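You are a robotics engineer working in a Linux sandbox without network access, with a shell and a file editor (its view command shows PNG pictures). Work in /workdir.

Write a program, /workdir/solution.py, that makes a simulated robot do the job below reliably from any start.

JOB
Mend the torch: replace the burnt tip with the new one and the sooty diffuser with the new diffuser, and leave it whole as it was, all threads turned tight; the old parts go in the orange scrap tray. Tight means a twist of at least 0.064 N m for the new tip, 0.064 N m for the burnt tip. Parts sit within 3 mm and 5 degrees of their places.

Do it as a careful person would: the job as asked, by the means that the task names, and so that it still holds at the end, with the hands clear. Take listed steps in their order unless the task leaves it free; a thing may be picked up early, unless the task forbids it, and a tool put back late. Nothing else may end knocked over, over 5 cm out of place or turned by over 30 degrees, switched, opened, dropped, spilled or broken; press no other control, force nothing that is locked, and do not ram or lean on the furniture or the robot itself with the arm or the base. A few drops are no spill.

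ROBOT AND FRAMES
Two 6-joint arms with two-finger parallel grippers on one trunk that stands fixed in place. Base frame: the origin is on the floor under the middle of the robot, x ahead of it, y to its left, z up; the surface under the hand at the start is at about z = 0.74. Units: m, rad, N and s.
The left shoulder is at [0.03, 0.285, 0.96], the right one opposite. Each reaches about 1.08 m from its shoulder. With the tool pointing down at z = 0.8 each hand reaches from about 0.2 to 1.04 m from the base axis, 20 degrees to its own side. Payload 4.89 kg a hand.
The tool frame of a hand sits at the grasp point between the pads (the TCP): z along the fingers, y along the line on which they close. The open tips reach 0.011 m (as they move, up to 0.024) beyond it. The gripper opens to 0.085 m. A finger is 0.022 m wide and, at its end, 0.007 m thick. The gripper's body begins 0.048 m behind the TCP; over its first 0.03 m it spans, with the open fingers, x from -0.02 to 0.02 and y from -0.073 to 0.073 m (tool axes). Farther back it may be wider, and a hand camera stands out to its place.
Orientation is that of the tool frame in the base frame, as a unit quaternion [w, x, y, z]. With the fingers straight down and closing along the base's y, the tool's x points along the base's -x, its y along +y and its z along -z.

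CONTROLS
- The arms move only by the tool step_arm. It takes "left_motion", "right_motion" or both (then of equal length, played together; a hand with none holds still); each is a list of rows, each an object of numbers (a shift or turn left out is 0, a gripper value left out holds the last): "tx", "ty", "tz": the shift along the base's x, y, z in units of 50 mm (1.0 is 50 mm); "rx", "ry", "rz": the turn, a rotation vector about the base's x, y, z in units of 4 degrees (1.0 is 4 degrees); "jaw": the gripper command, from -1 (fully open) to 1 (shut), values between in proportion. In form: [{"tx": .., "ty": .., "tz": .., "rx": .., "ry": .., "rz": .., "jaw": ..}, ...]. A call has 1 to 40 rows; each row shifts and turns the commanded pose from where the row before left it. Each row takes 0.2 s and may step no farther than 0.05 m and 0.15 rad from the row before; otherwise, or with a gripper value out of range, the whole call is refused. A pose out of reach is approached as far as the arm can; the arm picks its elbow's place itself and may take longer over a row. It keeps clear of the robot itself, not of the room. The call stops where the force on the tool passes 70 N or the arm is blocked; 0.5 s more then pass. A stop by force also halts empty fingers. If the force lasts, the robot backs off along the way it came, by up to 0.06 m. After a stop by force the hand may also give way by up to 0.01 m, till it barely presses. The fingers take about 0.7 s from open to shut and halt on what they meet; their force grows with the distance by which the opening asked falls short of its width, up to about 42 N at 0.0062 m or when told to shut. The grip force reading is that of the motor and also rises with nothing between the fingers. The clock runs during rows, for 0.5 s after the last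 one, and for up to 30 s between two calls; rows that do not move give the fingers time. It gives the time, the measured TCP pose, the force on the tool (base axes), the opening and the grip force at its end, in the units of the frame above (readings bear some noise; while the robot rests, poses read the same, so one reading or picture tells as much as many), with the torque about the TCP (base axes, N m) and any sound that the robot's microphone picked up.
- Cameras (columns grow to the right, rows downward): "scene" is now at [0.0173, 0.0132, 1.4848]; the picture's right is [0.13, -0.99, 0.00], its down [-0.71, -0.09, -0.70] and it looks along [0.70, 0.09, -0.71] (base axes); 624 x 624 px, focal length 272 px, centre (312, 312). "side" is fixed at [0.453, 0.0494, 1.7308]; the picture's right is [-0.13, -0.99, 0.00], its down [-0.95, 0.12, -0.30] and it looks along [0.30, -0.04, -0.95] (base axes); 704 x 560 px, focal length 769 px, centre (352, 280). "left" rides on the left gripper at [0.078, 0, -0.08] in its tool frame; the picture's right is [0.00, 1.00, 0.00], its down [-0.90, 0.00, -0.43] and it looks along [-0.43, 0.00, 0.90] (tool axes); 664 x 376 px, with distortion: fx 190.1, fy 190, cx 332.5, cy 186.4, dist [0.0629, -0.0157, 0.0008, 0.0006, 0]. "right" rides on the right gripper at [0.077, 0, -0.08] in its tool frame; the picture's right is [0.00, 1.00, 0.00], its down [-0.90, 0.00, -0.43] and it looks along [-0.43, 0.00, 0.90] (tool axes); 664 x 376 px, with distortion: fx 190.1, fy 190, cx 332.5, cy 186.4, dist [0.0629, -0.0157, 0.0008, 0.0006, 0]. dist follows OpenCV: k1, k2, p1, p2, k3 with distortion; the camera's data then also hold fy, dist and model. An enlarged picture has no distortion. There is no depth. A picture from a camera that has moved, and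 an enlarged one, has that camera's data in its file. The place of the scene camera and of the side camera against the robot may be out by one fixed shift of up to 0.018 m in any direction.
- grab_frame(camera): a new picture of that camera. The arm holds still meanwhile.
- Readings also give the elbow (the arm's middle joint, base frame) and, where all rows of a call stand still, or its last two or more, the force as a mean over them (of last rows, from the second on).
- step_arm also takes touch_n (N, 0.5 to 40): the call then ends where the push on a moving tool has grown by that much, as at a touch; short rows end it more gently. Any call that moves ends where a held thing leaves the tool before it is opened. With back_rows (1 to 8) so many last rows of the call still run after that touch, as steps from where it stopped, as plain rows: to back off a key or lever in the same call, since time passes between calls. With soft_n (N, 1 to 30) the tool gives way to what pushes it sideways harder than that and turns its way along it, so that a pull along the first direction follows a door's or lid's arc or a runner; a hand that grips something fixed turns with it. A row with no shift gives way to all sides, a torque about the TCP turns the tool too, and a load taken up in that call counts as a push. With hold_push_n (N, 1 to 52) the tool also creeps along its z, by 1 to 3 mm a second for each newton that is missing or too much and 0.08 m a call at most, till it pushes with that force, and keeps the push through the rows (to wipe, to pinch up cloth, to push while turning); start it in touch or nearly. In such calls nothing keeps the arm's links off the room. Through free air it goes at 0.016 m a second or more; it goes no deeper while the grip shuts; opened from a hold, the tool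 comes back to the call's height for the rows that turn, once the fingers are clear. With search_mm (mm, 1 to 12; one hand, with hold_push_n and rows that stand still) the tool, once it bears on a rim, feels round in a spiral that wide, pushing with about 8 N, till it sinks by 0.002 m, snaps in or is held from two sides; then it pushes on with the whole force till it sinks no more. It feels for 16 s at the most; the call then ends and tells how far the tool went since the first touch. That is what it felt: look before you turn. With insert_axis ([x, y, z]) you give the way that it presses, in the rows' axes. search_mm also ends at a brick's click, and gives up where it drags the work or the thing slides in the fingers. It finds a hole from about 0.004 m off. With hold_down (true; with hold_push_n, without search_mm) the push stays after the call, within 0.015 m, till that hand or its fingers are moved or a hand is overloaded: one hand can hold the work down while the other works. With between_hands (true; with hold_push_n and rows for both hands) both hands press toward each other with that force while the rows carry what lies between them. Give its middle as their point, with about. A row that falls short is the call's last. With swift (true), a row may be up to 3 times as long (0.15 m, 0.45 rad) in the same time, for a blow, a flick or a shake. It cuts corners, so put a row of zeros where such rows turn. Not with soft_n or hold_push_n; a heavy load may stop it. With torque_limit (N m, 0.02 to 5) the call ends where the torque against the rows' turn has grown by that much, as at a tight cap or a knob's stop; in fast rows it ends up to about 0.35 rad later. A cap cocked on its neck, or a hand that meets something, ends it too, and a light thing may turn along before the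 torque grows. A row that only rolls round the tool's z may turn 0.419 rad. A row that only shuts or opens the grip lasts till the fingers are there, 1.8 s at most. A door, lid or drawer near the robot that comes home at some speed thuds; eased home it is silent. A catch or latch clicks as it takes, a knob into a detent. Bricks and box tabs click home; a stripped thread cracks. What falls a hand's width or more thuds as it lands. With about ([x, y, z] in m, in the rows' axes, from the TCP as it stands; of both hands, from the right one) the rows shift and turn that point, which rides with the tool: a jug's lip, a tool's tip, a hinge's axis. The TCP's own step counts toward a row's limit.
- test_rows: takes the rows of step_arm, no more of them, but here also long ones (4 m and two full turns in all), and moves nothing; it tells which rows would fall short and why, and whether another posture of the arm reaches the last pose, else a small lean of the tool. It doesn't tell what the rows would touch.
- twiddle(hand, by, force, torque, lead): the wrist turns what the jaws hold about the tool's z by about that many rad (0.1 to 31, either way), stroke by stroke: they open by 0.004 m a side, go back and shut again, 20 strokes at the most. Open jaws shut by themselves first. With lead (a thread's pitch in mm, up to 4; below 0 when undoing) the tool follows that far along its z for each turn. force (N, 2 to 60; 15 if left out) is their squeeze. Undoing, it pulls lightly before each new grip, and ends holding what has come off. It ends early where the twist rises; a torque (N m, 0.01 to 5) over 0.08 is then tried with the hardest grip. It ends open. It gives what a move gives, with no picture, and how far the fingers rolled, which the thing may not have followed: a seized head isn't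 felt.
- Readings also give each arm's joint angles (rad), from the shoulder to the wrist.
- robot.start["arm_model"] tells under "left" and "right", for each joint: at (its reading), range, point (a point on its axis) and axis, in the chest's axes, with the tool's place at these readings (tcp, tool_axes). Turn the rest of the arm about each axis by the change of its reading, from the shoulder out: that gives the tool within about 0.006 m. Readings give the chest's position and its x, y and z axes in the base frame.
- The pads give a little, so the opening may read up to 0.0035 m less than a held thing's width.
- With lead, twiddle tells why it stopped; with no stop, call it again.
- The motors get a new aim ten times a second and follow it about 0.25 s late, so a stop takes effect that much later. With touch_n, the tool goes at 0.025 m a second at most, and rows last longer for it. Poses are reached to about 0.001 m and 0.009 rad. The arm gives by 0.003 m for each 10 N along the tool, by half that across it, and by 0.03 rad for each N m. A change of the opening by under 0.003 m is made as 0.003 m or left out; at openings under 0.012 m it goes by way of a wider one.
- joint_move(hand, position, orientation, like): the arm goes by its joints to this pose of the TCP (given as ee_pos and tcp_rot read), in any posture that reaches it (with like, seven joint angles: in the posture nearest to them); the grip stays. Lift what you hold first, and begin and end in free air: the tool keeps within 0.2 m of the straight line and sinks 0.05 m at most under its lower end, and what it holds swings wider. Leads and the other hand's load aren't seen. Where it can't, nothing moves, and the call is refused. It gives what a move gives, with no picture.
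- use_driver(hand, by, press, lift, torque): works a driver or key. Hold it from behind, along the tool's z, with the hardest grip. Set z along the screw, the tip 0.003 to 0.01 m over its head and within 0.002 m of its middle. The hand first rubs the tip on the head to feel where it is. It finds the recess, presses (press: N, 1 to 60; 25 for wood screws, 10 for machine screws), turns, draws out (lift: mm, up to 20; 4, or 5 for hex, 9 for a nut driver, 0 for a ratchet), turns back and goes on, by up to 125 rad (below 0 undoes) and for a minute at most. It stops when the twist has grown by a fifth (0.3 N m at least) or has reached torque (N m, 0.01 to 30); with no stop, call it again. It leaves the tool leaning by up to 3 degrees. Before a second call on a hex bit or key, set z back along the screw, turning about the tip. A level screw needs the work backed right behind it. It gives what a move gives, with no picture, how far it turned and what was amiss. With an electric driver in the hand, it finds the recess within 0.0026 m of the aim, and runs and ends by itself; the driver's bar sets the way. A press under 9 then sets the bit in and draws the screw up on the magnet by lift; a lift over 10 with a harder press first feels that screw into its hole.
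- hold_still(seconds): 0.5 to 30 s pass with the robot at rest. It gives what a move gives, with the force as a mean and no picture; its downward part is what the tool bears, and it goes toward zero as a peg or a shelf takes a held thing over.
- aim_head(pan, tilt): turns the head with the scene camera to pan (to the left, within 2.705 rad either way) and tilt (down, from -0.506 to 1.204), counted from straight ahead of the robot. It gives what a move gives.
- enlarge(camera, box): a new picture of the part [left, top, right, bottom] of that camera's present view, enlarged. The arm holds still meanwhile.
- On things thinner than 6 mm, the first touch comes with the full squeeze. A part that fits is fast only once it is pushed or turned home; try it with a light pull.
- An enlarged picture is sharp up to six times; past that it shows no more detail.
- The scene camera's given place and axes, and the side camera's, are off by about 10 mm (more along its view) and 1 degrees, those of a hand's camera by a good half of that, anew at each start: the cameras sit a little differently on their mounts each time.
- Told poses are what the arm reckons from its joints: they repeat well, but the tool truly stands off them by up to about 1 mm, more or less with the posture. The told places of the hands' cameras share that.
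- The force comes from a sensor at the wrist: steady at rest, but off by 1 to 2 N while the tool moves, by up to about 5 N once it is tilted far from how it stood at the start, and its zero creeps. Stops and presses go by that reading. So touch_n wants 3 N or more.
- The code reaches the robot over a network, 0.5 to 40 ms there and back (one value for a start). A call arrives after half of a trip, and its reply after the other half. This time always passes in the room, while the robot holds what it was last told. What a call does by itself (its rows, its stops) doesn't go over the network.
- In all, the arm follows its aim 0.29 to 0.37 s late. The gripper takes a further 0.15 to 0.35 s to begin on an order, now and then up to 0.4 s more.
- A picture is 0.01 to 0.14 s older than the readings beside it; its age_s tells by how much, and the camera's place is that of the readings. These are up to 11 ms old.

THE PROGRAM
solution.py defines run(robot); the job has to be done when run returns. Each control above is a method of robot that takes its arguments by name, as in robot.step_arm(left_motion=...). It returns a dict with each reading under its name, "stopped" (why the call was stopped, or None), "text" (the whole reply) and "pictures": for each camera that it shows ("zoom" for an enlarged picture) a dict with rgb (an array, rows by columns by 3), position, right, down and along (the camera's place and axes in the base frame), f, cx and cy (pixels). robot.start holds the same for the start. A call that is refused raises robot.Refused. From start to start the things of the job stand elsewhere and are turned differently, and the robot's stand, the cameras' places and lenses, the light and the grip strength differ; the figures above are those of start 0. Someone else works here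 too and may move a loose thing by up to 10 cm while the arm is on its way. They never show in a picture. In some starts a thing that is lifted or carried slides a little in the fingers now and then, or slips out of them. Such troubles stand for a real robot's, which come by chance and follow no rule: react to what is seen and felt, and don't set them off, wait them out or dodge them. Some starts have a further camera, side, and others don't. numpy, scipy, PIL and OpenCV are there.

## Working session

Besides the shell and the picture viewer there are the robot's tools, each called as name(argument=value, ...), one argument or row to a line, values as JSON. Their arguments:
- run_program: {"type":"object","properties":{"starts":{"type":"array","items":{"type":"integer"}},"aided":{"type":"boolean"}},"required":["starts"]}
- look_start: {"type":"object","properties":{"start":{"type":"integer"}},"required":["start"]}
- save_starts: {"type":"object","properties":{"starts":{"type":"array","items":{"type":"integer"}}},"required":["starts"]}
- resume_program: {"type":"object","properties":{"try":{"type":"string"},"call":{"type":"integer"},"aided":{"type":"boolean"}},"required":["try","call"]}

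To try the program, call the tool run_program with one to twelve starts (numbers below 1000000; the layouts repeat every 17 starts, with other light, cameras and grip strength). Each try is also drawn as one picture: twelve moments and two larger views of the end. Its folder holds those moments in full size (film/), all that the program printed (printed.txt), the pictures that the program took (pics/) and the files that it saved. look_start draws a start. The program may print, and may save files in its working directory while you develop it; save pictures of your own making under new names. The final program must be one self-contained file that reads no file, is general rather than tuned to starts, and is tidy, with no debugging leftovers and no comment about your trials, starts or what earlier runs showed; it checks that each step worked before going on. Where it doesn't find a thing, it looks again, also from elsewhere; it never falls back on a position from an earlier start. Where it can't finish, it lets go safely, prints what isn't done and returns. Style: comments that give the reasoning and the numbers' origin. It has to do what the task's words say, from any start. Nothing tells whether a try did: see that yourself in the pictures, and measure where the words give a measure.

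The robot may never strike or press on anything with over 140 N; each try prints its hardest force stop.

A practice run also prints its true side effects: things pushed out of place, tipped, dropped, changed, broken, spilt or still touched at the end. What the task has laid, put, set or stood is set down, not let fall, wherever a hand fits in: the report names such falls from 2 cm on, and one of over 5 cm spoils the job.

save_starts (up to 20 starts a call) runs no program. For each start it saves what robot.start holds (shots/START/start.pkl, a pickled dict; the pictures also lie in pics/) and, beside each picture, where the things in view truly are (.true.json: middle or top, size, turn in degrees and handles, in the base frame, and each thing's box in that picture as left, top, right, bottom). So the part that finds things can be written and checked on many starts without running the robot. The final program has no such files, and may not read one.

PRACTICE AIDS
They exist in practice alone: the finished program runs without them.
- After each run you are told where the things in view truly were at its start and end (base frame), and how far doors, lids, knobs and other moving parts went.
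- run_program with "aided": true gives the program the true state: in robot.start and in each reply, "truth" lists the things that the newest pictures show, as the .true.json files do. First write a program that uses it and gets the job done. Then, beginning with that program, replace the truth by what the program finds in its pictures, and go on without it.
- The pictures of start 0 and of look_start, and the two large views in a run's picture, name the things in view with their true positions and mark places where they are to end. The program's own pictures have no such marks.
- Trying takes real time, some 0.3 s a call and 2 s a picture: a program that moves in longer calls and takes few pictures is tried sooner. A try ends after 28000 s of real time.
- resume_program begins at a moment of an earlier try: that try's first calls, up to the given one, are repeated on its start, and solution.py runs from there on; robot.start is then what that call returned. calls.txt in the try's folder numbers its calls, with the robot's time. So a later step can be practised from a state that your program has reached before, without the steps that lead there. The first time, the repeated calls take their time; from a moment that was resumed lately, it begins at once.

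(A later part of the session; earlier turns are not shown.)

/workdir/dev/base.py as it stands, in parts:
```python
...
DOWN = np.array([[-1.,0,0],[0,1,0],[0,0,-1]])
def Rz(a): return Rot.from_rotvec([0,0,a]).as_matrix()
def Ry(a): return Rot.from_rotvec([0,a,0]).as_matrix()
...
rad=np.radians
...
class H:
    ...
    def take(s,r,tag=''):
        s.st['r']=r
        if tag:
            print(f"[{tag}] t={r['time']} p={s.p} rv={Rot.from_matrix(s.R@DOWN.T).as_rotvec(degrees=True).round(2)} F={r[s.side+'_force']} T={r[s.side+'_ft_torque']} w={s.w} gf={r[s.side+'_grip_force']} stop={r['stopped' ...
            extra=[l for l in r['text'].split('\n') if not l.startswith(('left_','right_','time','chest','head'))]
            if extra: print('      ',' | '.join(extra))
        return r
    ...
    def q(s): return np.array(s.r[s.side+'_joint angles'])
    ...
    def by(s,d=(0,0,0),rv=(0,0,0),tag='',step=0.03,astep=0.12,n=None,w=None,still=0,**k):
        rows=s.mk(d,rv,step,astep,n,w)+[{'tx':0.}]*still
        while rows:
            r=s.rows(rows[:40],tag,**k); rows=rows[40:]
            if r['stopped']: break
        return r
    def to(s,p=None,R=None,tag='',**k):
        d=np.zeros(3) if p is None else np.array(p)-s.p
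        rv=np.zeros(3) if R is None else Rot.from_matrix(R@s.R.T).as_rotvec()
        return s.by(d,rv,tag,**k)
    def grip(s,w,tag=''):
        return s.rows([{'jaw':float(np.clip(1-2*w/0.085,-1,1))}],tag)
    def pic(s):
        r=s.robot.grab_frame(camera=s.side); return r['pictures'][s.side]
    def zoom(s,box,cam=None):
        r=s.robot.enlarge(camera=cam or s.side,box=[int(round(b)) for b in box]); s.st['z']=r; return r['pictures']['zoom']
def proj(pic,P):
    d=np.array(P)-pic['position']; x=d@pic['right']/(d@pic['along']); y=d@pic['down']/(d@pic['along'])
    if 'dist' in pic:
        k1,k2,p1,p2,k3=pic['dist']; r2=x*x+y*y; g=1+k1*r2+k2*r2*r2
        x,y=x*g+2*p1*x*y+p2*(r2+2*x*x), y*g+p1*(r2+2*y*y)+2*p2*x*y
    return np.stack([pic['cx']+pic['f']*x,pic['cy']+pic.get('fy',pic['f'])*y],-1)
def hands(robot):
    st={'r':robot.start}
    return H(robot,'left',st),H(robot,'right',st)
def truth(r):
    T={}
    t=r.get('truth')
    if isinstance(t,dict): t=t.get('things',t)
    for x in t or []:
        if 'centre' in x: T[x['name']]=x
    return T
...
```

```bash
cd /workdir; ls runs/003_start0 runs/003_start0/pics runs/003_start0/film; head -c 6000 runs/003_start0/printed.txt; cat runs/003_start0/calls.txt | cut -c1-150 | head -20
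```

```text
runs/003_start0:
calls.txt
film
film.png
pics
printed.txt
solution.py

runs/003_start0/film:
00_0s.png
01_0s.png
02_6s.png
03_6s.png
04_12s.png
05_12s.png
06_18s.png
07_18s.png
08_24s.png
09_24s.png
10_24s.png
11_24s.png

runs/003_start0/pics:
000_left.json
000_left.png
000_right.json
000_right.png
000_scene.json
000_scene.png
000_side.json
000_side.png
001_zoom.json
001_zoom.png
002_zoom.json
002_zoom.png
003_zoom.json
003_zoom.png
004_zoom.json
004_zoom.png
007_right.json
007_right.png
008_zoom.json
008_zoom.png
012_right.json
012_right.png
013_zoom.json
013_zoom.png
017_right.json
017_right.png
018_zoom.json
018_zoom.png
020_right.json
020_right.png
022_right.json
022_right.png
024_right.json
024_right.png
027_right.json
027_right.png
029_right.json
029_right.png
031_right.json
031_right.png
033_right.json
033_right.png
036_right.json
036_right.png
/workdir/runs/003_start0 2
[{'name': 'new diffuser', 'centre': [0.767, -0.212, 0.751], 'size': [0.02, 0.02, 0.022], 'yaw': -21.0, 'tilt': 0, 'foot_top_z': [0.74, 0.762]}, {'name': 'new tip', 'centre': [0.734, -0.06, 0.758], 'size': [0.012, 0.012, 0.037], 'yaw': 47.0, 'tilt': 0, 'foot_top_z': [0.74, 0.777]}, {'name': 'torch nozzle', 'centre': [0.784, 0.0, 0.861], 'size': [0.027, 0.027, 0.072], 'yaw': -90.0, 'tilt': 0, 'foot_top_z': [0.825, 0.897]}, {'name': 'burnt tip', 'centre': [0.784, 0.0, 0.875], 'size': [0.012, 0.012, 0.037], 'yaw': -90.0, 'tilt': 0, 'foot_top_z': [0.856, 0.893]}, {'name': 'orange scrap tray', 'top': [0.652, 0.236, 0.744], 'size': [0.12, 0.08], 'yaw': -69.0}, {'name': 'orange scrap tray', 'centre': [0.652, 0.236, 0.755], 'size': [0.14, 0.1, 0.03], 'yaw': -69.0, 'tilt': 0, 'foot_top_z': [0.74, 0.77]}]
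{'position': array([0.453 , 0.0494, 1.7308]), 'right': array([-0.1272, -0.9919,  0.    ]), 'down': array([-0.9463,  0.1214, -0.2995]), 'along': array([ 0.2971, -0.0381, -0.9541]), 'f': 1354.0, 'cx': 496.3, 'cy': 492.8, 'age_s': 0.098, 'rgb': (560, 704, 3)}
1.76 times; it has an f, cx and cy of its own
['stopped', 'text', '1.76 times; it has an f, cx and cy of its own', 'truth', 'pictures']
{'position': array([0.453 , 0.0494, 1.7308]), 'right': array([-0.1272, -0.9919,  0.    ]), 'down': array([-0.9463,  0.1214, -0.2995]), 'along': array([ 0.2971, -0.0381, -0.9541]), 'f': 3384.9, 'cx': 316.8, 'cy': 368.0, 'age_s': 0.092, 'rgb': (560, 704, 3)}
{'position': array([0.453 , 0.0494, 1.7308]), 'right': array([-0.1272, -0.9919,  0.    ]), 'down': array([-0.9463,  0.1214, -0.2995]), 'along': array([ 0.2971, -0.0381, -0.9541]), 'f': 4513.2, 'cx': -574.9, 'cy': 500.0, 'age_s': 0.065, 'rgb': (560, 704, 3)}
{'position': array([0.0173, 0.0132, 1.4848]), 'right': array([ 0.1266, -0.992 ,  0.    ]), 'down': array([-0.7074, -0.0902, -0.7011]), 'along': array([ 0.6954,  0.0887, -0.7131]), 'f': 1414.6, 'cx': 10.4, 'cy': 374.4, 'age_s': 0.04, 'rgb': (624, 624, 3)}
[a] t=3.2 p=[ 0.7663 -0.2115  0.8502] rv=[0.   0.11 0.  ] F=[0.4, -0.1, -0.2] T=[0.03, 0.06, 0.01] w=0.0852 gf=0.2 stop=None
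       right joints allow a turn about the tool's z of: [2.967, -3.142]
time: 3.2
left_ee_pos: [0.531, 0.1799, 1.1152]
left_tcp_rot: [0.0, 0.0, 1.0, 0.001]
left_force: [0.0, 0.5, 0.3]
left_ft_torque: [-0.06, 0.0, -0.01]
left_grip_width: 0.0852
left_grip_force: 0.0
left_joint angles: [0.216, 0.049, 0.0, 1.592, 1.639, 1.571, 0.215]
left_elbow: [0.0789, 0.4092, 1.384]
right_ee_pos: [0.7663, -0.2115, 0.8502]
right_tcp_rot: [-0.001, 0.0, 1.0, 0.0]
right_force: [0.4, -0.1, -0.2]
right_ft_torque: [0.03, 0.06, 0.01]
right_grip_width: 0.0852
right_grip_force: 0.2
right_joint angles: [0.105, 0.721, 0.0, 1.347, 2.065, 1.571, 0.105]
right_elbow: [0.3378, -0.384, 1.279]
right joints allow a turn about the tool's z of: [2.967, -3.142]
chest position: [-0.0001, 0.0004, 0.9601]
chest axes: [[1.0, 0.0001, 0.0002], [-0.0001, 1.0, -0.0001], [-0.0002, 0.0001, 1.0]]
head pan, tilt: [0.127, 0.794] []
[a] t=4.3 p=[ 0.7671 -0.2116  0.8001] rv=[0. 0. 0.] F=[1.0, -0.3, 0.4] T=[0.05, 0.14, 0.0] w=0.0852 gf=0.0 stop=None
       right joints allow a turn about the tool's z of: [2.967, -3.142]
{'position': array([ 0.6895, -0.2113,  0.8802]), 'right': array([-0.0005,  1.    , -0.0013]), 'down': array([0.9036, 0.001 , 0.4286]), 'along': array([ 0.4286, -0.001 , -0.9036]), 'f': 899.0, 'cx': 334.2, 'cy': 101.2, 'age_s': 0.047, 'rgb': (377, 664, 3)}
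[a] t=6.4 p=[ 0.7001 -0.101   0.9493] rv=[-0.11  0.    0.  ] F=[0.4, -0.1, -0.9] T=[0.03, 0.06, 0.0] w=0.0852 gf=0.0 stop=None
       right joints allow a turn about the tool's z of: [2.793, -3.316]
[a] t=8.2 p=[ 0.6801 -0.06    0.8005] rv=[  0.12 -30.13  -0.12] F=[1.4, 0.8, 0.3] T=[-0.13, 0.21, -0.01] w=0.0852 gf=0.1 stop=None
       right joints allow a turn about the tool's z of: [2.618, -3.316]
{'position': array([ 0.5726, -0.0593,  0.8312]), 'right': array([0.0014, 1.    , 0.002 ]), 'down': array([ 0.5666, -0.0024,  0.824 ]), 'along': array([ 0.824 ,  0.    , -0.5666]), 'f': 902.7, 'cx': 334.5, 'cy': 30.4, 'age_s': 0.048, 'rgb': (377, 664, 3)}
[a] t=10.7 p=[ 0.6808 -0.0588  0.9492] rv=[-0.23  0.11  0.  ] F=[0.1, -0.4, -0.3] T=[0.06, 0.02, 0.02] w=0.0852 gf=0.0 stop=None
       right joints allow a turn about the tool's z of: [2.618, -3.316]
[a] t=12.2 p=[ 0.7836 -0.0006  0.9406] rv=[0.23 0.23 0.  ] F=[0.4, -0.1, -0.3] T=[0.02, 0.06, 0.0] w=0.0852 gf=0.0 stop=None
       right joints allow a turn about the tool's z of: [2.618, -3.316]
{'position': array([ 0.7061, -0.0003,  1.0204]), 'right': array([-0.0001,  1.    ,  0.0032]), 'down': array([ 0.9047, -0.0013,  0.426 ]), 'along': array([ 0.426 ,  0.003 , -0.9047]), 'f': 600.3, 'cx': 333.6, 'cy': 149.2, 'age_s': 0.047, 'rgb': (377, 664, 3)}
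[g0.06] t=13.7 p=[ 0.7834 -0.0008  0.9394] rv=[ 0.23 -0.34  0.  ] F=[-0.2, 0.1, -0.4] T=[-0.02, -0.03, 0.0] w=0.06 gf=0.0 stop=None
       right joints allow a turn about the tool's z of: [2.618, -3.316]
[g0.04] t=15.8 p=[ 0.7837 -0.0009  0.9405] rv=[ 0.23 -0.34  0.  ] F=[0.1, 0.0, -0.2] T=[0.0, 0.02, 0.01] w=0.0399 gf=0.0 stop=None
       right joints allow a turn about the tool's z of: [2.618, -3.316]
[g0.03] t=17.1 p=[ 0.7837 -0.0009  0.9406] rv=[ 0.23 -0.34  0.  ] F=[0.1, 0.0, -0.3] T=[0.0, 0.03, 0.01] w=0.03 gf=0.0 stop=None
       right joints allow a turn about the tool's z of: [2.618, -3.316]
[g0.02] t=18.3 p=[ 0.7837 -0.0009  0.9406] rv=[ 0.23 -0.34  0.  ] F=[0.1, 0.2, -0.3] T=[-0.02, 0.03, 0.01] w=0.0201 gf=0.0 stop=None
       right joints allow a turn about the tool's z of: [2.618, -3.316]
[g0.012] t=19.6 p=[ 0.7837 -0.0009  0.9406] rv=[ 0.23 -0.34  0.  ] F=[0.3, 0.0, -0.3] T=[0.0, 0.06, 0.01] w=0.012 gf=0.0 stop=None
       right joints allow a turn about the tool's z of: [2.618, -3.316]
[g0.006] t=20.9 p=[ 0.7837 -0.0009  0.9406] rv=[ 0.23 -0.34  0.  ] F=[0.0, -0.2, -0.2] T=[0.03, 0.01, 0.01] w=0.0063 gf=0.0 stop=None
       right joints allow a turn about the tool's z of: [2.618, -3.316]
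[g0.0]1 0.1 s enlarge
2 0.1 s enlarge
3 0.2 s enlarge
4 0.2 s enlarge
5 3.2 s step_arm
6 4.3 s step_arm
7 4.3 s grab_frame
8 4.3 s enlarge
9 6.4 s step_arm
10 8.2 s step_arm
11 8.2 s grab_frame
12 8.3 s enlarge
13 10.7 s step_arm
14 12.2 s step_arm
15 12.2 s grab_frame
16 12.2 s enlarge
17 13.7 s step_arm
18 13.7 s grab_frame
19 15.8 s step_arm
20 15.8 s grab_frame
```

```bash
cd /workdir; cat > dev/mont.py <<'EOF'
import sys, cv2, numpy as np, os
# usage: mont.py out cols width files...
out=sys.argv[1]; cols=int(sys.argv[2]); W=int(sys.argv[3]); fs=sys.argv[4:]
ims=[]
for f in fs:
    im=cv2.imread(f); h=int(im.shape[0]*W/im.shape[1]); im=cv2.resize(im,(W,h),interpolation=cv2.INTER_AREA if W<im.shape[1] else cv2.INTER_CUBIC)
    cv2.putText(im,os.path.basename(f)[:-4],(3,12),0,0.45,(0,255,255),1); ims.append(im)
rows=[]
for i in range(0,len(ims),cols):
    r=ims[i:i+cols]; H=max(x.shape[0] for x in r)
    r=[np.pad(x,((0,H-x.shape[0]),(0,0),(0,0))) for x in r]+[np.zeros((H,W,3),np.uint8)]*(cols-len(r))
    rows.append(np.hstack(r))
cv2.imwrite(out,np.vstack(rows))
EOF
P=runs/003_start0/pics; python3 dev/mont.py pics/m.png 2 704 $P/00[1234]_zoom.png; python3 dev/mont.py pics/m2.png 2 664 $P/007_right.png $P/008_zoom.png $P/012_right.png $P/013_zoom.png $P/017_right.png $P/018_zoom.png $P/024_right.png $P/033_right.png
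```

```text
(no output)
```

View /workdir/pics/m.png

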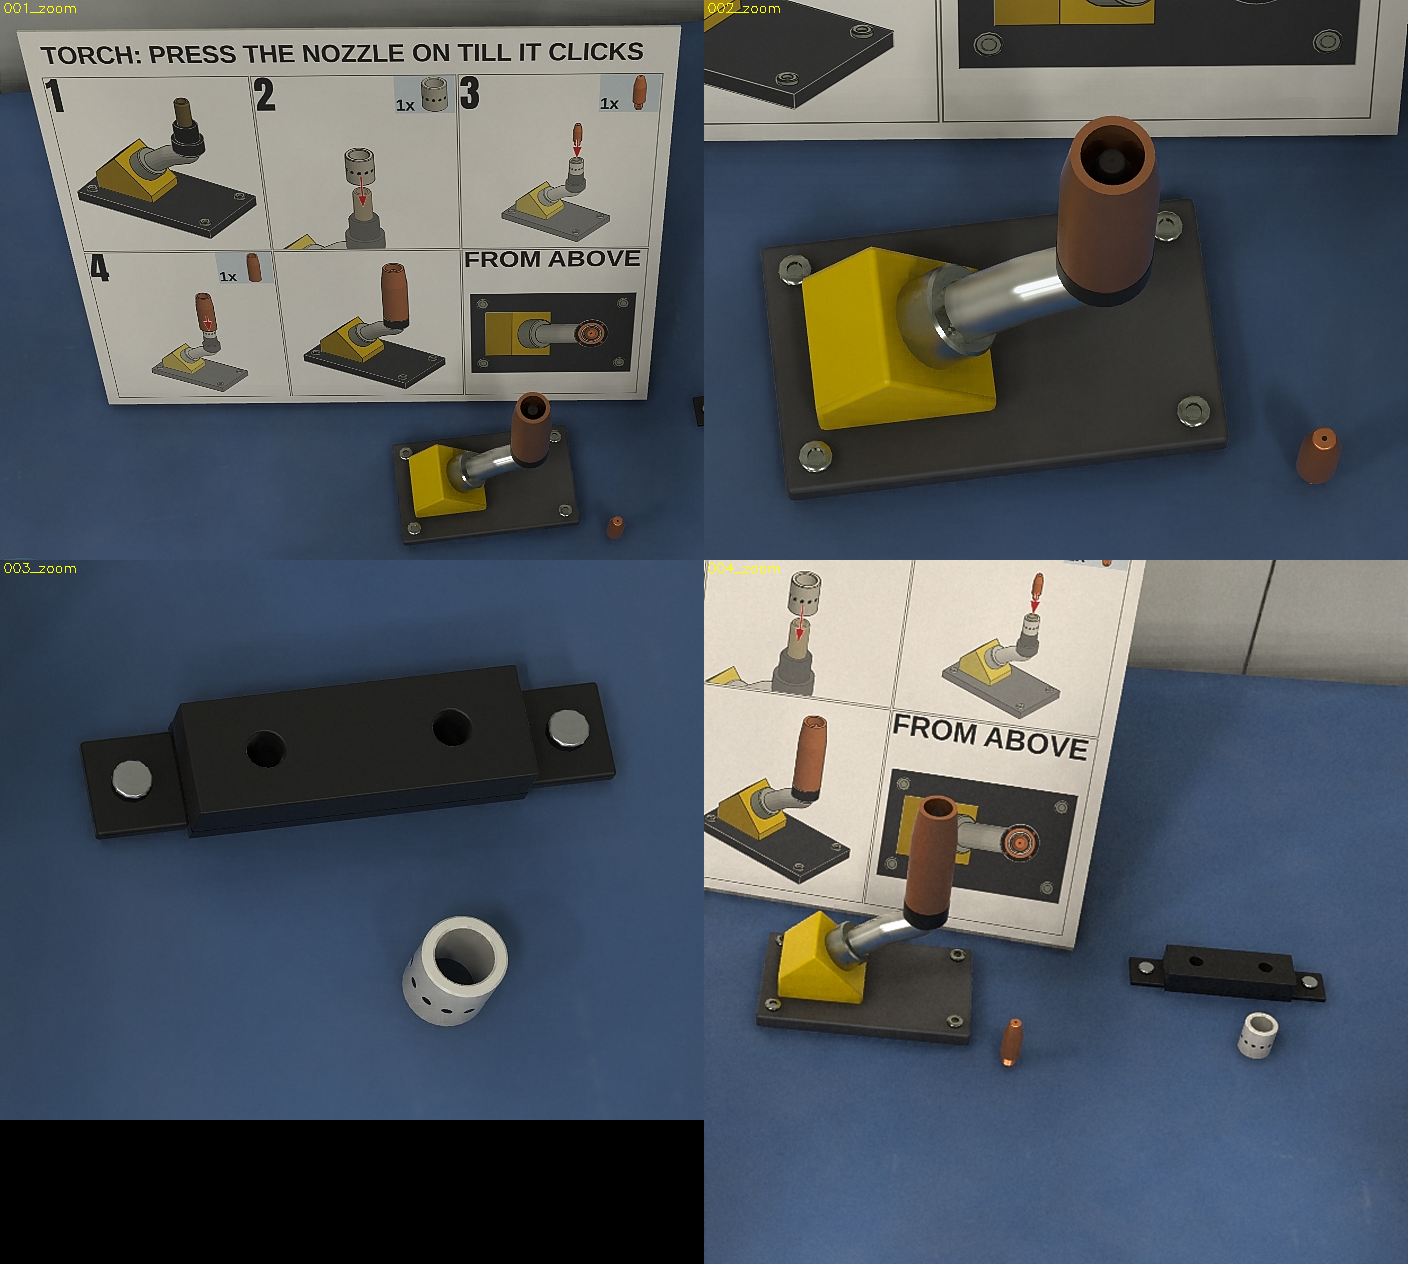

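View /workdir/pics/m2.png

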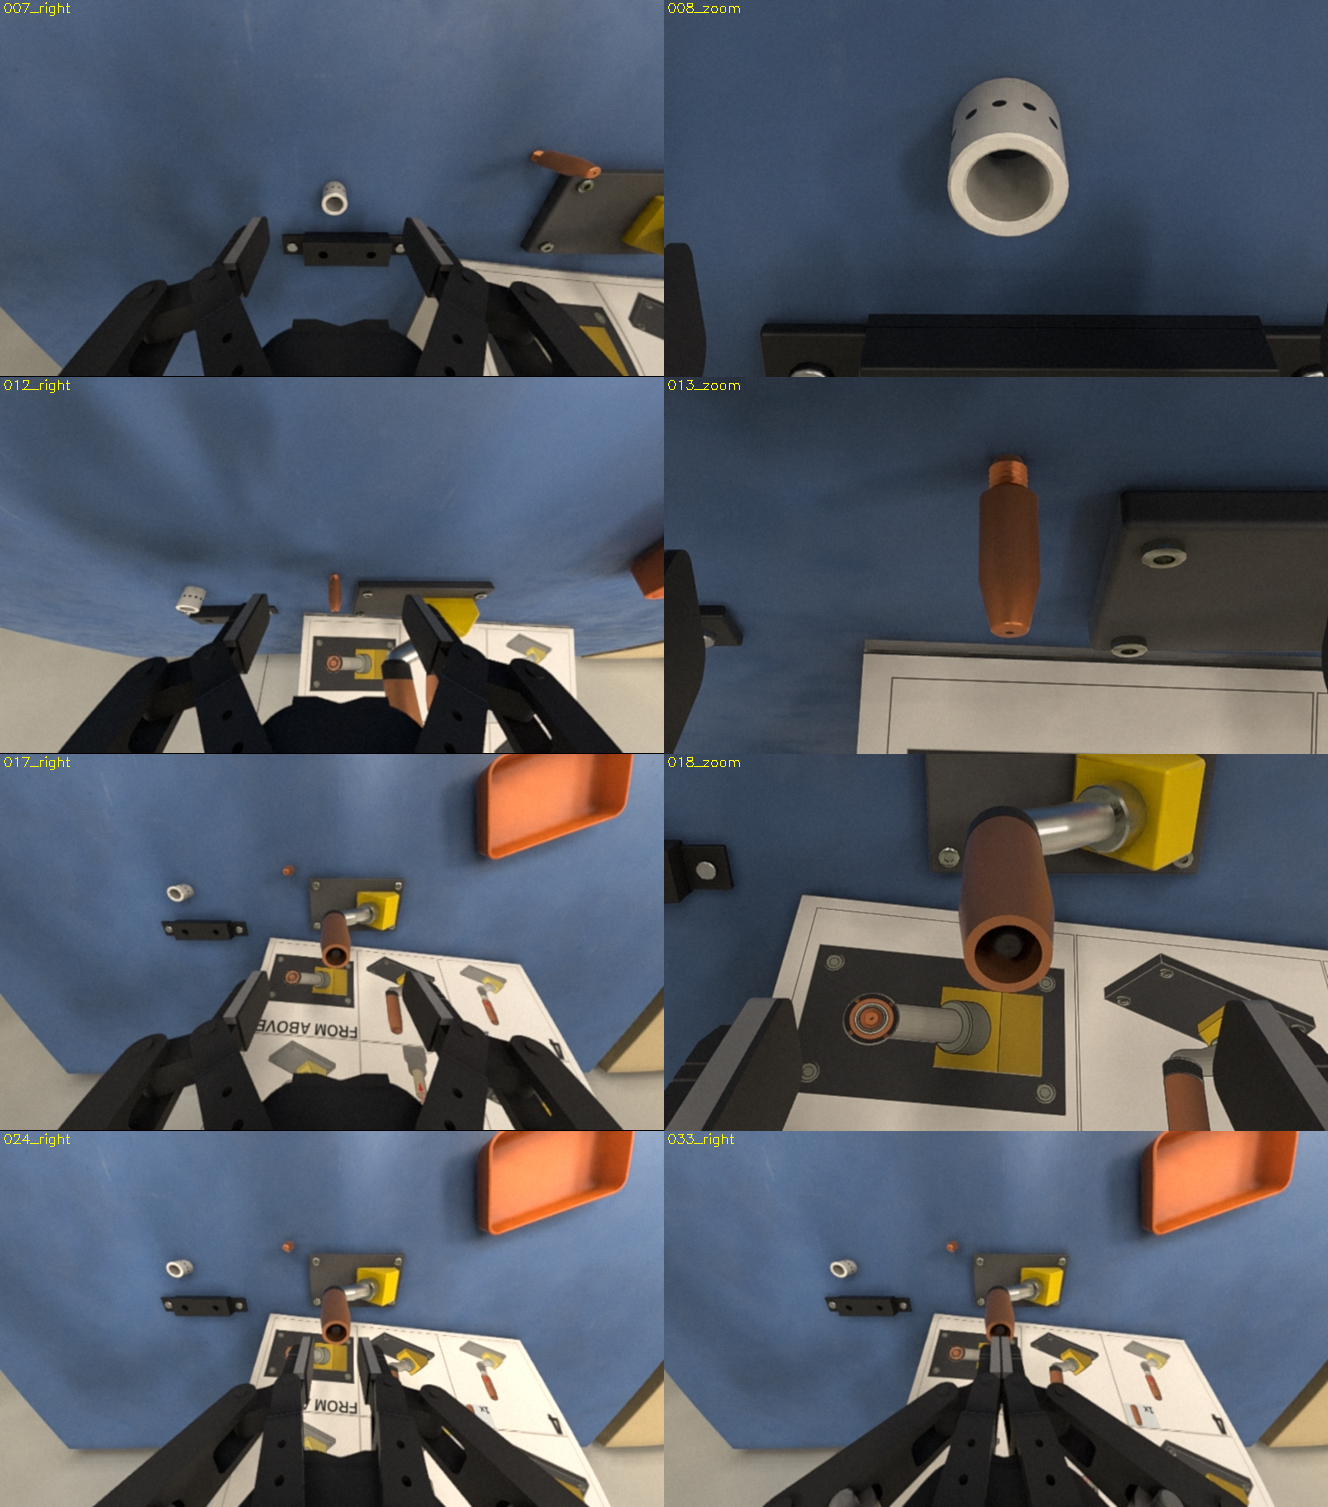

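```bash
cd /workdir/dev; python3 - <<'EOF'
s=open('base.py').read()
s=s.replace("if not l.startswith(('left_','right_','time','chest','head'))]","if not l.startswith(('left_','right_','time','chest','head','right joints allow','left joints allow'))]")
s=s.replace("    def grip(s","    def go(s,p=None,R=None,tag='',**k):\n        return s.to(p,R,tag,still=3,**k)\n    def zoomat(s,P,half=40):\n        R=s.R; c=s.p+R@[0.0775,0,-0.08]\n        u=proj(dict(position=c,right=R@[0,1,0],down=R@[-0.9035,0,-0.4285],along=R@[-0.4285,0,0.9035],f=190.1,cx=332.5,cy=186.4),P)\n        return s.zoom([u[0]-half,u[1]-half,u[0]+half,u[1]+half])\n    def grip(s")
open('base.py','w').write(s)
EOF
cat > e2.py <<'EOF'
def run(robot):
    L,R=hands(robot)
    T=truth(robot.start); c=np.array(T['torch nozzle']['centre'][:2])
    at=lambda z,xy=c: np.r_[xy,z]
    # left hand as an observer, looking level at the torch from the front left
    Ro=Rz(rad(-60))@Ry(rad(-50))@DOWN
    L.go([0.70,0.145,0.95],Ro,'obs'); 
    L.go([0.715,0.12,0.90],Ro,'obs'); 
    L.pic(); L.zoomat(at(0.86),45)
    R.go(at(0.95),DOWN,'above',w=0.05)
    R.go(at(0.875),DOWN,'down')
    R.grip(0,'grip'); R.zoomat(at(0.87),70); L.zoomat(at(0.86),45)
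    for i in range(8):
        R.by([0,0,0.002],tag='pull',still=2)
    R.go(at(0.97),tag='up',step=0.01); R.zoomat(at(0.955),70); L.zoomat(at(0.86),45)
    pl=np.array([0.68,-0.15])
    R.go(at(0.97,pl),tag='over')
    R.go(at(0.80,pl),tag='low')
    R.by([0,0,-0.02],tag='touch',step=0.002,touch_n=3)
    R.by(tag='rest',still=2)
    R.grip(0.045,'open')
    R.go(at(0.95,pl),tag='up')
    R.go(at(0.95),DOWN,tag='above',w=0.03)
    R.zoomat(at(0.87),50)
    R.go(at(0.89),DOWN,tag='down'); L.zoomat(at(0.86),45)
    R.take(robot.twiddle(hand='right',by=-31,force=30,lead=-1.25,torque=0.3),'tw')
    R.zoomat(at(0.87),50); L.zoomat(at(0.87),32)
EOF
cat base.py e2.py > ../solution.py
```

```text
(no output)
```

run_program(
  starts=[0],
  aided=true,
)

```text
start 0: the program ran to its end; ended at 109 s after 33 calls; force stops 0; side effects: none; picture: runs/004_start0/film.png
truly, at the start (base frame, m): new diffuser middle [0.767, -0.212, 0.751], turned -21.0 degrees; new tip middle [0.734, -0.06, 0.758], turned 47.0 degrees; torch nozzle middle [0.784, 0.0, 0.861], turned -90.0 degrees; burnt tip middle [0.784, 0.0, 0.875], turned -90.0 degrees; orange scrap tray top [0.652, 0.236, 0.744], turned -69.0 degrees; orange scrap tray middle [0.652, 0.236, 0.755], turned -69.0 degrees
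truly, at the end (base frame, m): new diffuser middle [0.767, -0.212, 0.751], turned -21.0 degrees; new tip middle [0.734, -0.06, 0.758], turned 47.0 degrees; torch nozzle middle [0.68, -0.15, 0.776], turned -90.0 degrees; burnt tip middle [0.784, 0.0, 0.878], turned 80.0 degrees; sooty diffuser middle [0.784, 0.0, 0.852], turned -90.0 degrees; orange scrap tray top [0.652, 0.236, 0.744], turned -69.0 degrees; orange scrap tray middle [0.652, 0.236, 0.755], turned -69.0 degrees; leaflet middle [0.957, 0.096, 0.873], turned -97.0 degrees
l] t=15.0 p=[0.7842 0.0003 0.8754] rv=[0.   0.11 0.  ] F=[-0.2, -0.1, -11.0] T=[0.06, 0.01, 0.01] w=0.0273 gf=41.4 stop=None
[pull] t=16.2 p=[0.7841 0.0002 0.8777] rv=[0.   0.11 0.  ] F=[-0.6, 0.1, -11.7] T=[0.01, 0.06, 0.01] w=0.0273 gf=42.3 stop=None
[pull] t=17.4 p=[0.7844 0.0001 0.8828] rv=[0.   0.11 0.  ] F=[-1.1, 0.3, -3.2] T=[-0.06, 0.04, 0.02] w=0.0273 gf=42.0 stop=None
[pull] t=18.6 p=[0.7842 0.0001 0.8836] rv=[0.   0.11 0.  ] F=[0.2, 0.2, -5.0] T=[-0.01, 0.1, 0.0] w=0.0273 gf=41.3 stop=None
[pull] t=19.9 p=[ 0.7842 -0.0001  0.8877] rv=[0. 0. 0.] F=[-0.5, 0.1, -0.6] T=[-0.04, 0.07, -0.01] w=0.0273 gf=42.3 stop=None
       heard: pop
[pull] t=21.1 p=[ 0.7844 -0.0001  0.889 ] rv=[0. 0. 0.] F=[0.4, 0.1, -1.7] T=[-0.02, 0.05, 0.0] w=0.0273 gf=41.7 stop=None
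[pull] t=22.3 p=[ 0.7843 -0.0002  0.8905] rv=[0. 0. 0.] F=[0.1, 0.1, -2.3] T=[-0.02, 0.01, 0.0] w=0.0273 gf=42.2 stop=None
[up] t=25.1 p=[ 0.7842 -0.0002  0.9699] rv=[0. 0. 0.] F=[0.6, -0.6, -1.9] T=[0.08, 0.09, 0.0] w=0.0273 gf=41.8 stop=None
[over] t=27.8 p=[ 0.6802 -0.1499  0.9703] rv=[0. 0. 0.] F=[0.4, -0.1, -1.8] T=[0.03, 0.06, 0.01] w=0.0273 gf=42.4 stop=None
[low] t=30.3 p=[ 0.6798 -0.1499  0.7998] rv=[0. 0. 0.] F=[0.3, -0.1, -1.2] T=[0.03, 0.04, 0.0] w=0.0273 gf=41.9 stop=None
[touch] t=32.2 p=[ 0.68   -0.1499  0.7905] rv=[0. 0. 0.] F=[0.6, -0.2, 0.6] T=[0.03, 0.1, 0.01] w=0.0273 gf=42.3 stop=stopped in row 7 (right hand): the force on the tool changed by as much as was asked; the commanded pose now lies on the row's line, as far along as the tool got
       stopped in row 7 (right hand): the force on the tool changed by as much as was asked; the commanded pose now lies on the row's line, as far along as the tool got
[rest] t=33.5 p=[ 0.68   -0.1499  0.7905] rv=[0. 0. 0.] F=[0.5, -0.2, -0.1] T=[0.01, 0.08, 0.01] w=0.0273 gf=41.2 stop=None
[open] t=34.7 p=[ 0.68   -0.1499  0.7905] rv=[0. 0. 0.] F=[0.5, -0.4, 0.1] T=[0.06, 0.06, 0.01] w=0.0456 gf=0.0 stop=None
[up] t=37.1 p=[ 0.6795 -0.1499  0.95  ] rv=[0. 0. 0.] F=[-0.1, -0.2, -0.1] T=[0.03, -0.03, 0.01] w=0.0456 gf=0.0 stop=None
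[above] t=39.7 p=[0.7842 0.0001 0.9496] rv=[0. 0. 0.] F=[-0.3, -0.1, -0.3] T=[0.01, -0.04, 0.01] w=0.0297 gf=0.1 stop=None
[down] t=41.4 p=[0.7842 0.     0.8903] rv=[0. 0. 0.] F=[0.3, -0.3, -0.1] T=[0.04, 0.04, 0.02] w=0.0297 gf=0.0 stop=None
[tw] t=108.6 p=[ 0.7847 -0.0004  0.8934] rv=[  0.34  -0.68 169.22] F=[0.1, -0.7, -0.6] T=[0.1, 0.0, 0.02] w=0.0183 gf=0.0 stop=None
       fingers rolled: -15.533 | strokes: 6
```

```bash
cd /workdir; head -8 runs/004_start0/printed.txt; P=runs/004_start0/pics; python3 dev/mont.py pics/m.png 3 600 $(ls $P/*.png | grep -v 000_ | tail -9)
```

```text
[obs] t=3.6 p=[0.7001 0.1451 0.9496] rv=[-26.07 -44.98 -55.86] F=[-0.7, 1.5, -1.6] T=[-0.32, -0.19, -0.02] w=0.0852 gf=0.2 stop=None
[obs] t=5.3 p=[0.715  0.1196 0.8999] rv=[-26.22 -45.63 -56.14] F=[-0.4, 1.8, -1.3] T=[-0.32, -0.17, -0.05] w=0.0852 gf=0.0 stop=None
[above] t=9.2 p=[ 0.7838 -0.0003  0.9502] rv=[0. 0. 0.] F=[0.1, 0.2, -0.3] T=[-0.02, 0.0, 0.01] w=0.0504 gf=0.1 stop=None
[down] t=11.0 p=[ 0.7841 -0.0001  0.8753] rv=[0. 0. 0.] F=[0.0, 0.1, 0.0] T=[-0.01, -0.01, 0.02] w=0.0504 gf=0.1 stop=None
[grip] t=12.4 p=[0.7841 0.0002 0.8754] rv=[0. 0. 0.] F=[0.2, 0.3, -0.2] T=[0.01, 0.0, 0.03] w=0.0273 gf=41.9 stop=None
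[pull] t=13.7 p=[0.7841 0.0002 0.8754] rv=[0. 0. 0.] F=[-0.1, -0.3, -5.0] T=[0.08, 0.0, 0.04] w=0.0273 gf=41.6 stop=None
[pull] t=15.0 p=[0.7842 0.0003 0.8754] rv=[0.   0.11 0.  ] F=[-0.2, -0.1, -11.0] T=[0.06, 0.01, 0.01] w=0.0273 gf=41.4 stop=None
[pull] t=16.2 p=[0.7841 0.0002 0.8777] rv=[0.   0.11 0.  ] F=[-0.6, 0.1, -11.7] T=[0.01, 0.06, 0.01] w=0.0273 gf=42.3 stop=None
```

View /workdir/pics/m.png

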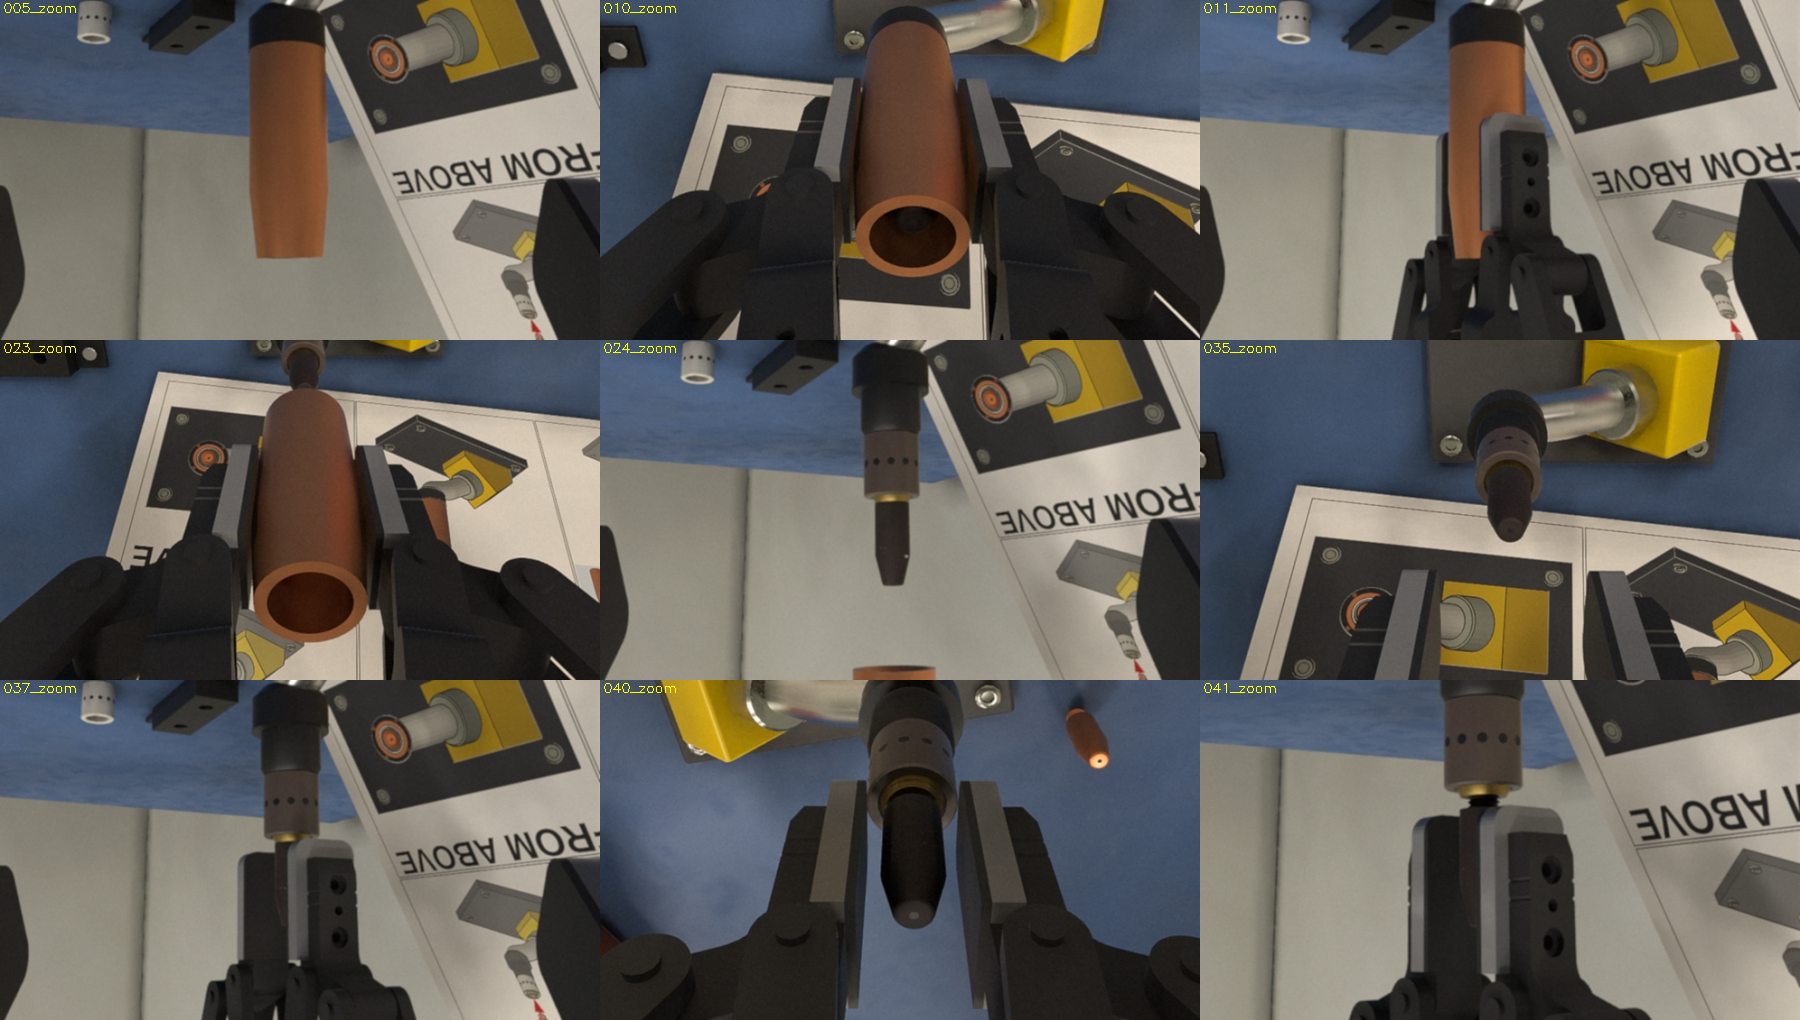

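```bash
cd /workdir/dev; tail -4 ../runs/004_start0/calls.txt; cat > e3.py <<'EOF'
def run(robot):
    print({k:v for k,v in robot.start.items() if k not in('pictures','text','truth','arm_model')})
    L,R=hands(robot)
    c=np.array([0.784,0.0])
    at=lambda z,xy=c: np.r_[xy,z]
    for i in range(3):
        r=R.take(robot.twiddle(hand='right',by=-31,force=30,lead=-1.25),'tw')
        if R.w<0.014: break
    print({k:v for k,v in r.items() if k not in('pictures','text','truth','arm_model') and not k.startswith(('left','right'))})
    L.zoomat(at(0.87),32)
    for i in range(3): R.by([0,0,0.002],tag='pull',still=1)
    R.go(at(0.93),tag='up',step=0.01)
    R.by(rv=[0,0,R.q[6]-0.5],tag='roll') if 0 else None
    print(R.q)
    R.go(at(0.93),DOWN,tag='roll'); print(R.q)
    R.zoomat(at(0.90),50); L.zoomat(at(0.87),32)
    L.go([0.55,0.40,1.05],tag='away')
    tr=np.array([0.652,0.236])
    R.go(at(0.93,tr+[0,0.02]),tag='tray')
    R.go(at(0.79,tr+[0,0.02]),tag='tray')
    R.by([0,0,-0.03],tag='touch',step=0.002,touch_n=3)
    R.grip(0.025,'open')
    R.go(at(0.93,tr+[0,0.02]),tag='tray')
    R.go(at(0.92),DOWN,tag='above',w=0.035); R.zoomat(at(0.86),32)
    R.go(at(0.87),DOWN,tag='down')
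    R.grip(0.016,'grip');
    for i in range(3): R.by([0,0,0.002],tag='pull',still=1)
    R.go(at(0.93),tag='up',step=0.01); R.zoomat(at(0.89),50)
    R.go(at(0.93,tr-[0,0.02]),tag='tray')
    R.go(at(0.79,tr-[0,0.02]),tag='tray')
    R.by([0,0,-0.03],tag='touch',step=0.002,touch_n=3)
    R.grip(0.030,'open')
    R.go(at(0.86,tr-[0,0.02]),tag='tray'); R.zoomat(at(0.75,tr),60)
    R.go(at(0.95,tr-[0,0.02]),tag='tray')
    R.go(at(0.95),DOWN,tag='above',w=0.06); R.go(at(0.90),DOWN); R.zoomat(at(0.85),40)
    Ro=Rz(rad(-60))@Ry(rad(-50))@DOWN
    L.go([0.70,0.145,0.95],Ro); 
    L.go([0.715,0.12,0.88],Ro,'obs'); L.zoomat(at(0.845),32)
    R.by(tag='end')
EOF
cat base.py e3.py > ../solution.py
```

```text
30 41.4 s enlarge
31 108.6 s twiddle
32 108.6 s enlarge
33 108.6 s enlarge
```

resume_program(
  try="004_start0",
  call=31,
  aided=true,
)

```text
start 0: the program ran to its end; ended at 230 s after 38 calls; force stops 0; side effects: none; picture: runs/005_start0/film.png
truly, at the start (base frame, m): new diffuser middle [0.767, -0.212, 0.751], turned -21.0 degrees; new tip middle [0.734, -0.06, 0.758], turned 47.0 degrees; torch nozzle middle [0.784, 0.0, 0.861], turned -90.0 degrees; burnt tip middle [0.784, 0.0, 0.875], turned -90.0 degrees; orange scrap tray top [0.652, 0.236, 0.744], turned -69.0 degrees; orange scrap tray middle [0.652, 0.236, 0.755], turned -69.0 degrees
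truly, at the end (base frame, m): new diffuser middle [0.767, -0.212, 0.751], turned -21.0 degrees; new tip middle [0.734, -0.06, 0.758], turned 47.0 degrees; torch nozzle middle [0.68, -0.15, 0.776], turned -90.0 degrees; burnt tip middle [0.652, 0.256, 0.762], turned -90.0 degrees; sooty diffuser middle [0.652, 0.216, 0.755], turned -90.0 degrees; orange scrap tray top [0.652, 0.237, 0.744], turned -69.0 degrees; orange scrap tray middle [0.652, 0.237, 0.755], turned -69.0 degrees; leaflet middle [0.957, 0.096, 0.873], turned -97.0 degrees
=193.9 p=[0.6517 0.2565 0.9289] rv=[ 0.23 -0.11  0.23] F=[0.2, 0.0, -0.3] T=[0.0, 0.03, 0.03] w=0.0252 gf=0.0 stop=None
[above] t=197.2 p=[0.7846 0.0006 0.9207] rv=[-0.23 -0.11 -0.23] F=[0.4, 0.5, -0.6] T=[-0.07, 0.07, 0.01] w=0.0351 gf=0.1 stop=None
[down] t=198.8 p=[0.7837 0.0001 0.87  ] rv=[0.23 0.23 0.23] F=[0.4, -0.1, -0.2] T=[0.02, 0.05, 0.01] w=0.0351 gf=0.1 stop=None
[grip] t=200.2 p=[0.7837 0.0001 0.8699] rv=[0.23 0.23 0.23] F=[0.6, -0.5, -0.2] T=[0.07, 0.08, 0.01] w=0.0195 gf=19.5 stop=None
[pull] t=201.3 p=[0.7837 0.0002 0.8721] rv=[0.23 0.23 0.23] F=[0.0, -0.1, -0.4] T=[0.02, 0.0, 0.01] w=0.0195 gf=19.3 stop=None
[pull] t=202.3 p=[0.7836 0.0001 0.8741] rv=[0.23 0.23 0.23] F=[0.4, 0.2, -0.5] T=[-0.01, 0.05, 0.02] w=0.0195 gf=19.7 stop=None
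[pull] t=203.3 p=[0.7837 0.0003 0.8761] rv=[0.23 0.23 0.23] F=[0.3, 0.1, -0.7] T=[-0.01, 0.02, 0.01] w=0.0195 gf=19.3 stop=None
[up] t=205.8 p=[0.7843 0.0002 0.9303] rv=[0.23 0.23 0.23] F=[0.0, 0.0, -0.8] T=[-0.01, 0.0, -0.01] w=0.0195 gf=19.5 stop=None
[tray] t=208.8 p=[0.6518 0.2159 0.9298] rv=[0.23 0.23 0.23] F=[0.3, 0.0, -0.6] T=[0.02, 0.02, 0.01] w=0.0195 gf=19.9 stop=None
[tray] t=211.0 p=[0.6522 0.2161 0.7894] rv=[0.23 0.23 0.23] F=[0.5, 0.3, -0.2] T=[-0.04, 0.07, 0.03] w=0.0195 gf=19.9 stop=None
[touch] t=213.7 p=[0.6521 0.2164 0.7729] rv=[0.23 0.23 0.23] F=[0.1, -0.1, 0.8] T=[0.04, 0.01, 0.02] w=0.0195 gf=19.6 stop=stopped in row 11 (right hand): the force on the tool changed by as much as was asked; the commanded pose now lies on the row's line, as far along as the tool got
       stopped in row 11 (right hand): the force on the tool changed by as much as was asked; the commanded pose now lies on the row's line, as far along as the tool got
[open] t=214.9 p=[0.6521 0.2164 0.7729] rv=[0.23 0.23 0.23] F=[0.6, 0.3, -0.3] T=[-0.02, 0.08, 0.02] w=0.0297 gf=0.1 stop=None
[tray] t=216.8 p=[0.652  0.2155 0.8597] rv=[0.23 0.23 0.23] F=[0.1, 0.1, -0.4] T=[0.0, 0.01, 0.02] w=0.0297 gf=0.1 stop=None
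[tray] t=218.8 p=[0.652  0.2164 0.9504] rv=[0.23 0.23 0.23] F=[0.3, 0.6, -0.9] T=[-0.08, 0.05, 0.0] w=0.0297 gf=0.1 stop=None
[above] t=221.9 p=[0.7846 0.0004 0.9502] rv=[-0.23  0.23 -0.23] F=[-0.2, 0.3, -0.5] T=[-0.03, -0.03, 0.01] w=0.0609 gf=0.0 stop=None
[obs] t=228.8 p=[0.7154 0.1197 0.8798] rv=[-26.06 -45.21 -55.83] F=[-0.7, 1.2, -1.5] T=[-0.28, -0.19, 0.02] w=0.0852 gf=0.1 stop=None
[end] t=229.7 p=[0.7839 0.     0.9002] rv=[-0.11 -0.34 -0.11] F=[0.4, 0.0, -0.3] T=[-0.01, 0.06, 0.01] w=0.0609 gf=0.1 stop=None
```

```bash
cd /workdir; head -22 runs/005_start0/printed.txt | cut -c1-330; P=runs/005_start0/pics; python3 dev/mont.py pics/m.png 3 600 $(ls $P/*zoom.png | tail -8)
```

```text
{'stopped': None, 'time': 108.6, 'left_ee_pos': [0.715, 0.1199, 0.8997], 'left_tcp_rot': [0.369, 0.454, 0.783, -0.212], 'left_force': [-1.1, 1.5, -1.5], 'left_mean force': [-1.07, 1.38, -1.66], 'left_ft_torque': [-0.3, -0.22, 0.02], 'left_grip_width': 0.0852, 'left_grip_force': 0.2, 'left_joint angles': [0.009, 0.595, 0.0, 1.888
[tw] t=167.9 p=[0.7837 0.0004 0.9011] rv=[  0.51   0.   169.22] F=[0.0, 0.1, -0.8] T=[-0.02, 0.02, 0.0] w=0.012 gf=41.9 stop=it has come off its thread and is still held
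       fingers rolled: -12.566 | strokes: 5 | stopped: it has come off its thread and is still held
{'stopped': 'it has come off its thread and is still held', 'time': 167.9, 'chest position': [0.0001, 0.0003, 0.9601], 'chest axes': [[1.0, 0.0, 0.0], [0.0, 1.0, 0.0], [0.0, 0.0, 1.0]], 'head pan, tilt': [0.127, 0.794], 'fingers rolled': -12.566, 'strokes': 5}
[pull] t=169.0 p=[0.7837 0.0005 0.9032] rv=[  0.51   0.   169.22] F=[-0.3, 0.2, -1.0] T=[-0.04, -0.04, 0.01] w=0.012 gf=12.0 stop=None
[pull] t=170.0 p=[0.7837 0.0004 0.9051] rv=[  0.51   0.   169.22] F=[0.4, -0.3, -0.9] T=[0.05, 0.05, 0.02] w=0.012 gf=42.7 stop=None
[pull] t=171.0 p=[0.7837 0.0002 0.9071] rv=[  0.51   0.   169.22] F=[0.6, -0.4, -1.2] T=[0.07, 0.09, 0.01] w=0.012 gf=41.6 stop=None
[up] t=172.8 p=[0.7838 0.0004 0.9296] rv=[  0.51   0.   169.22] F=[0.4, -0.1, -0.6] T=[0.03, 0.05, 0.01] w=0.012 gf=41.3 stop=None
[ 0.365  0.92   0.     0.764  1.679  1.569 -2.587]
[roll] t=179.1 p=[0.7839 0.0002 0.9294] rv=[ 0.23 -0.11  0.23] F=[0.6, 0.0, -0.4] T=[0.01, 0.09, 0.01] w=0.012 gf=41.7 stop=None
[0.365 0.913 0.    0.782 1.698 1.567 0.36 ]
[away] t=182.8 p=[0.5506 0.3991 1.0502] rv=[-26.34 -45.62 -56.13] F=[-0.8, 0.8, -2.0] T=[-0.29, -0.23, 0.02] w=0.0852 gf=0.0 stop=None
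[tray] t=186.0 p=[0.6516 0.2558 0.9309] rv=[ 0.23 -0.11  0.23] F=[0.8, 0.3, -0.7] T=[-0.04, 0.12, 0.02] w=0.012 gf=41.6 stop=None
[tray] t=188.2 p=[0.6521 0.2559 0.7896] rv=[ 0.23 -0.11  0.23] F=[0.5, 0.1, -0.2] T=[-0.01, 0.07, 0.02] w=0.012 gf=42.1 stop=None
[touch] t=190.3 p=[0.6523 0.2557 0.7792] rv=[ 0.23 -0.11  0.23] F=[0.1, 0.2, 0.5] T=[-0.02, -0.01, 0.01] w=0.012 gf=42.0 stop=stopped in row 8 (right hand): the force on the tool changed by as much as was asked; the commanded pose now lies on the row's line, as far along as the tool got
       stopped in row 8 (right hand): the force on the tool changed by as much as was asked; the commanded pose now lies on the row's line, as far along as the tool got
[open] t=191.5 p=[0.6523 0.2557 0.7792] rv=[ 0.23 -0.11  0.23] F=[0.0, 0.1, 0.1] T=[0.0, 0.01, 0.01] w=0.0252 gf=0.1 stop=None
[tray] t=193.9 p=[0.6517 0.2565 0.9289] rv=[ 0.23 -0.11  0.23] F=[0.2, 0.0, -0.3] T=[0.0, 0.03, 0.03] w=0.0252 gf=0.0 stop=None
[above] t=197.2 p=[0.7846 0.0006 0.9207] rv=[-0.23 -0.11 -0.23] F=[0.4, 0.5, -0.6] T=[-0.07, 0.07, 0.01] w=0.0351 gf=0.1 stop=None
[down] t=198.8 p=[0.7837 0.0001 0.87  ] rv=[0.23 0.23 0.23] F=[0.4, -0.1, -0.2] T=[0.02, 0.05, 0.01] w=0.0351 gf=0.1 stop=None
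[grip] t=200.2 p=[0.7837 0.0001 0.8699] rv=[0.23 0.23 0.23] F=[0.6, -0.5, -0.2] T=[0.07, 0.08, 0.01] w=0.0195 gf=19.5 stop=None
[pull] t=201.3 p=[0.7837 0.0002 0.8721] rv=[0.23 0.23 0.23] F=[0.0, -0.1, -0.4] T=[0.02, 0.0, 0.01] w=0.0195 gf=19.3 stop=None
```

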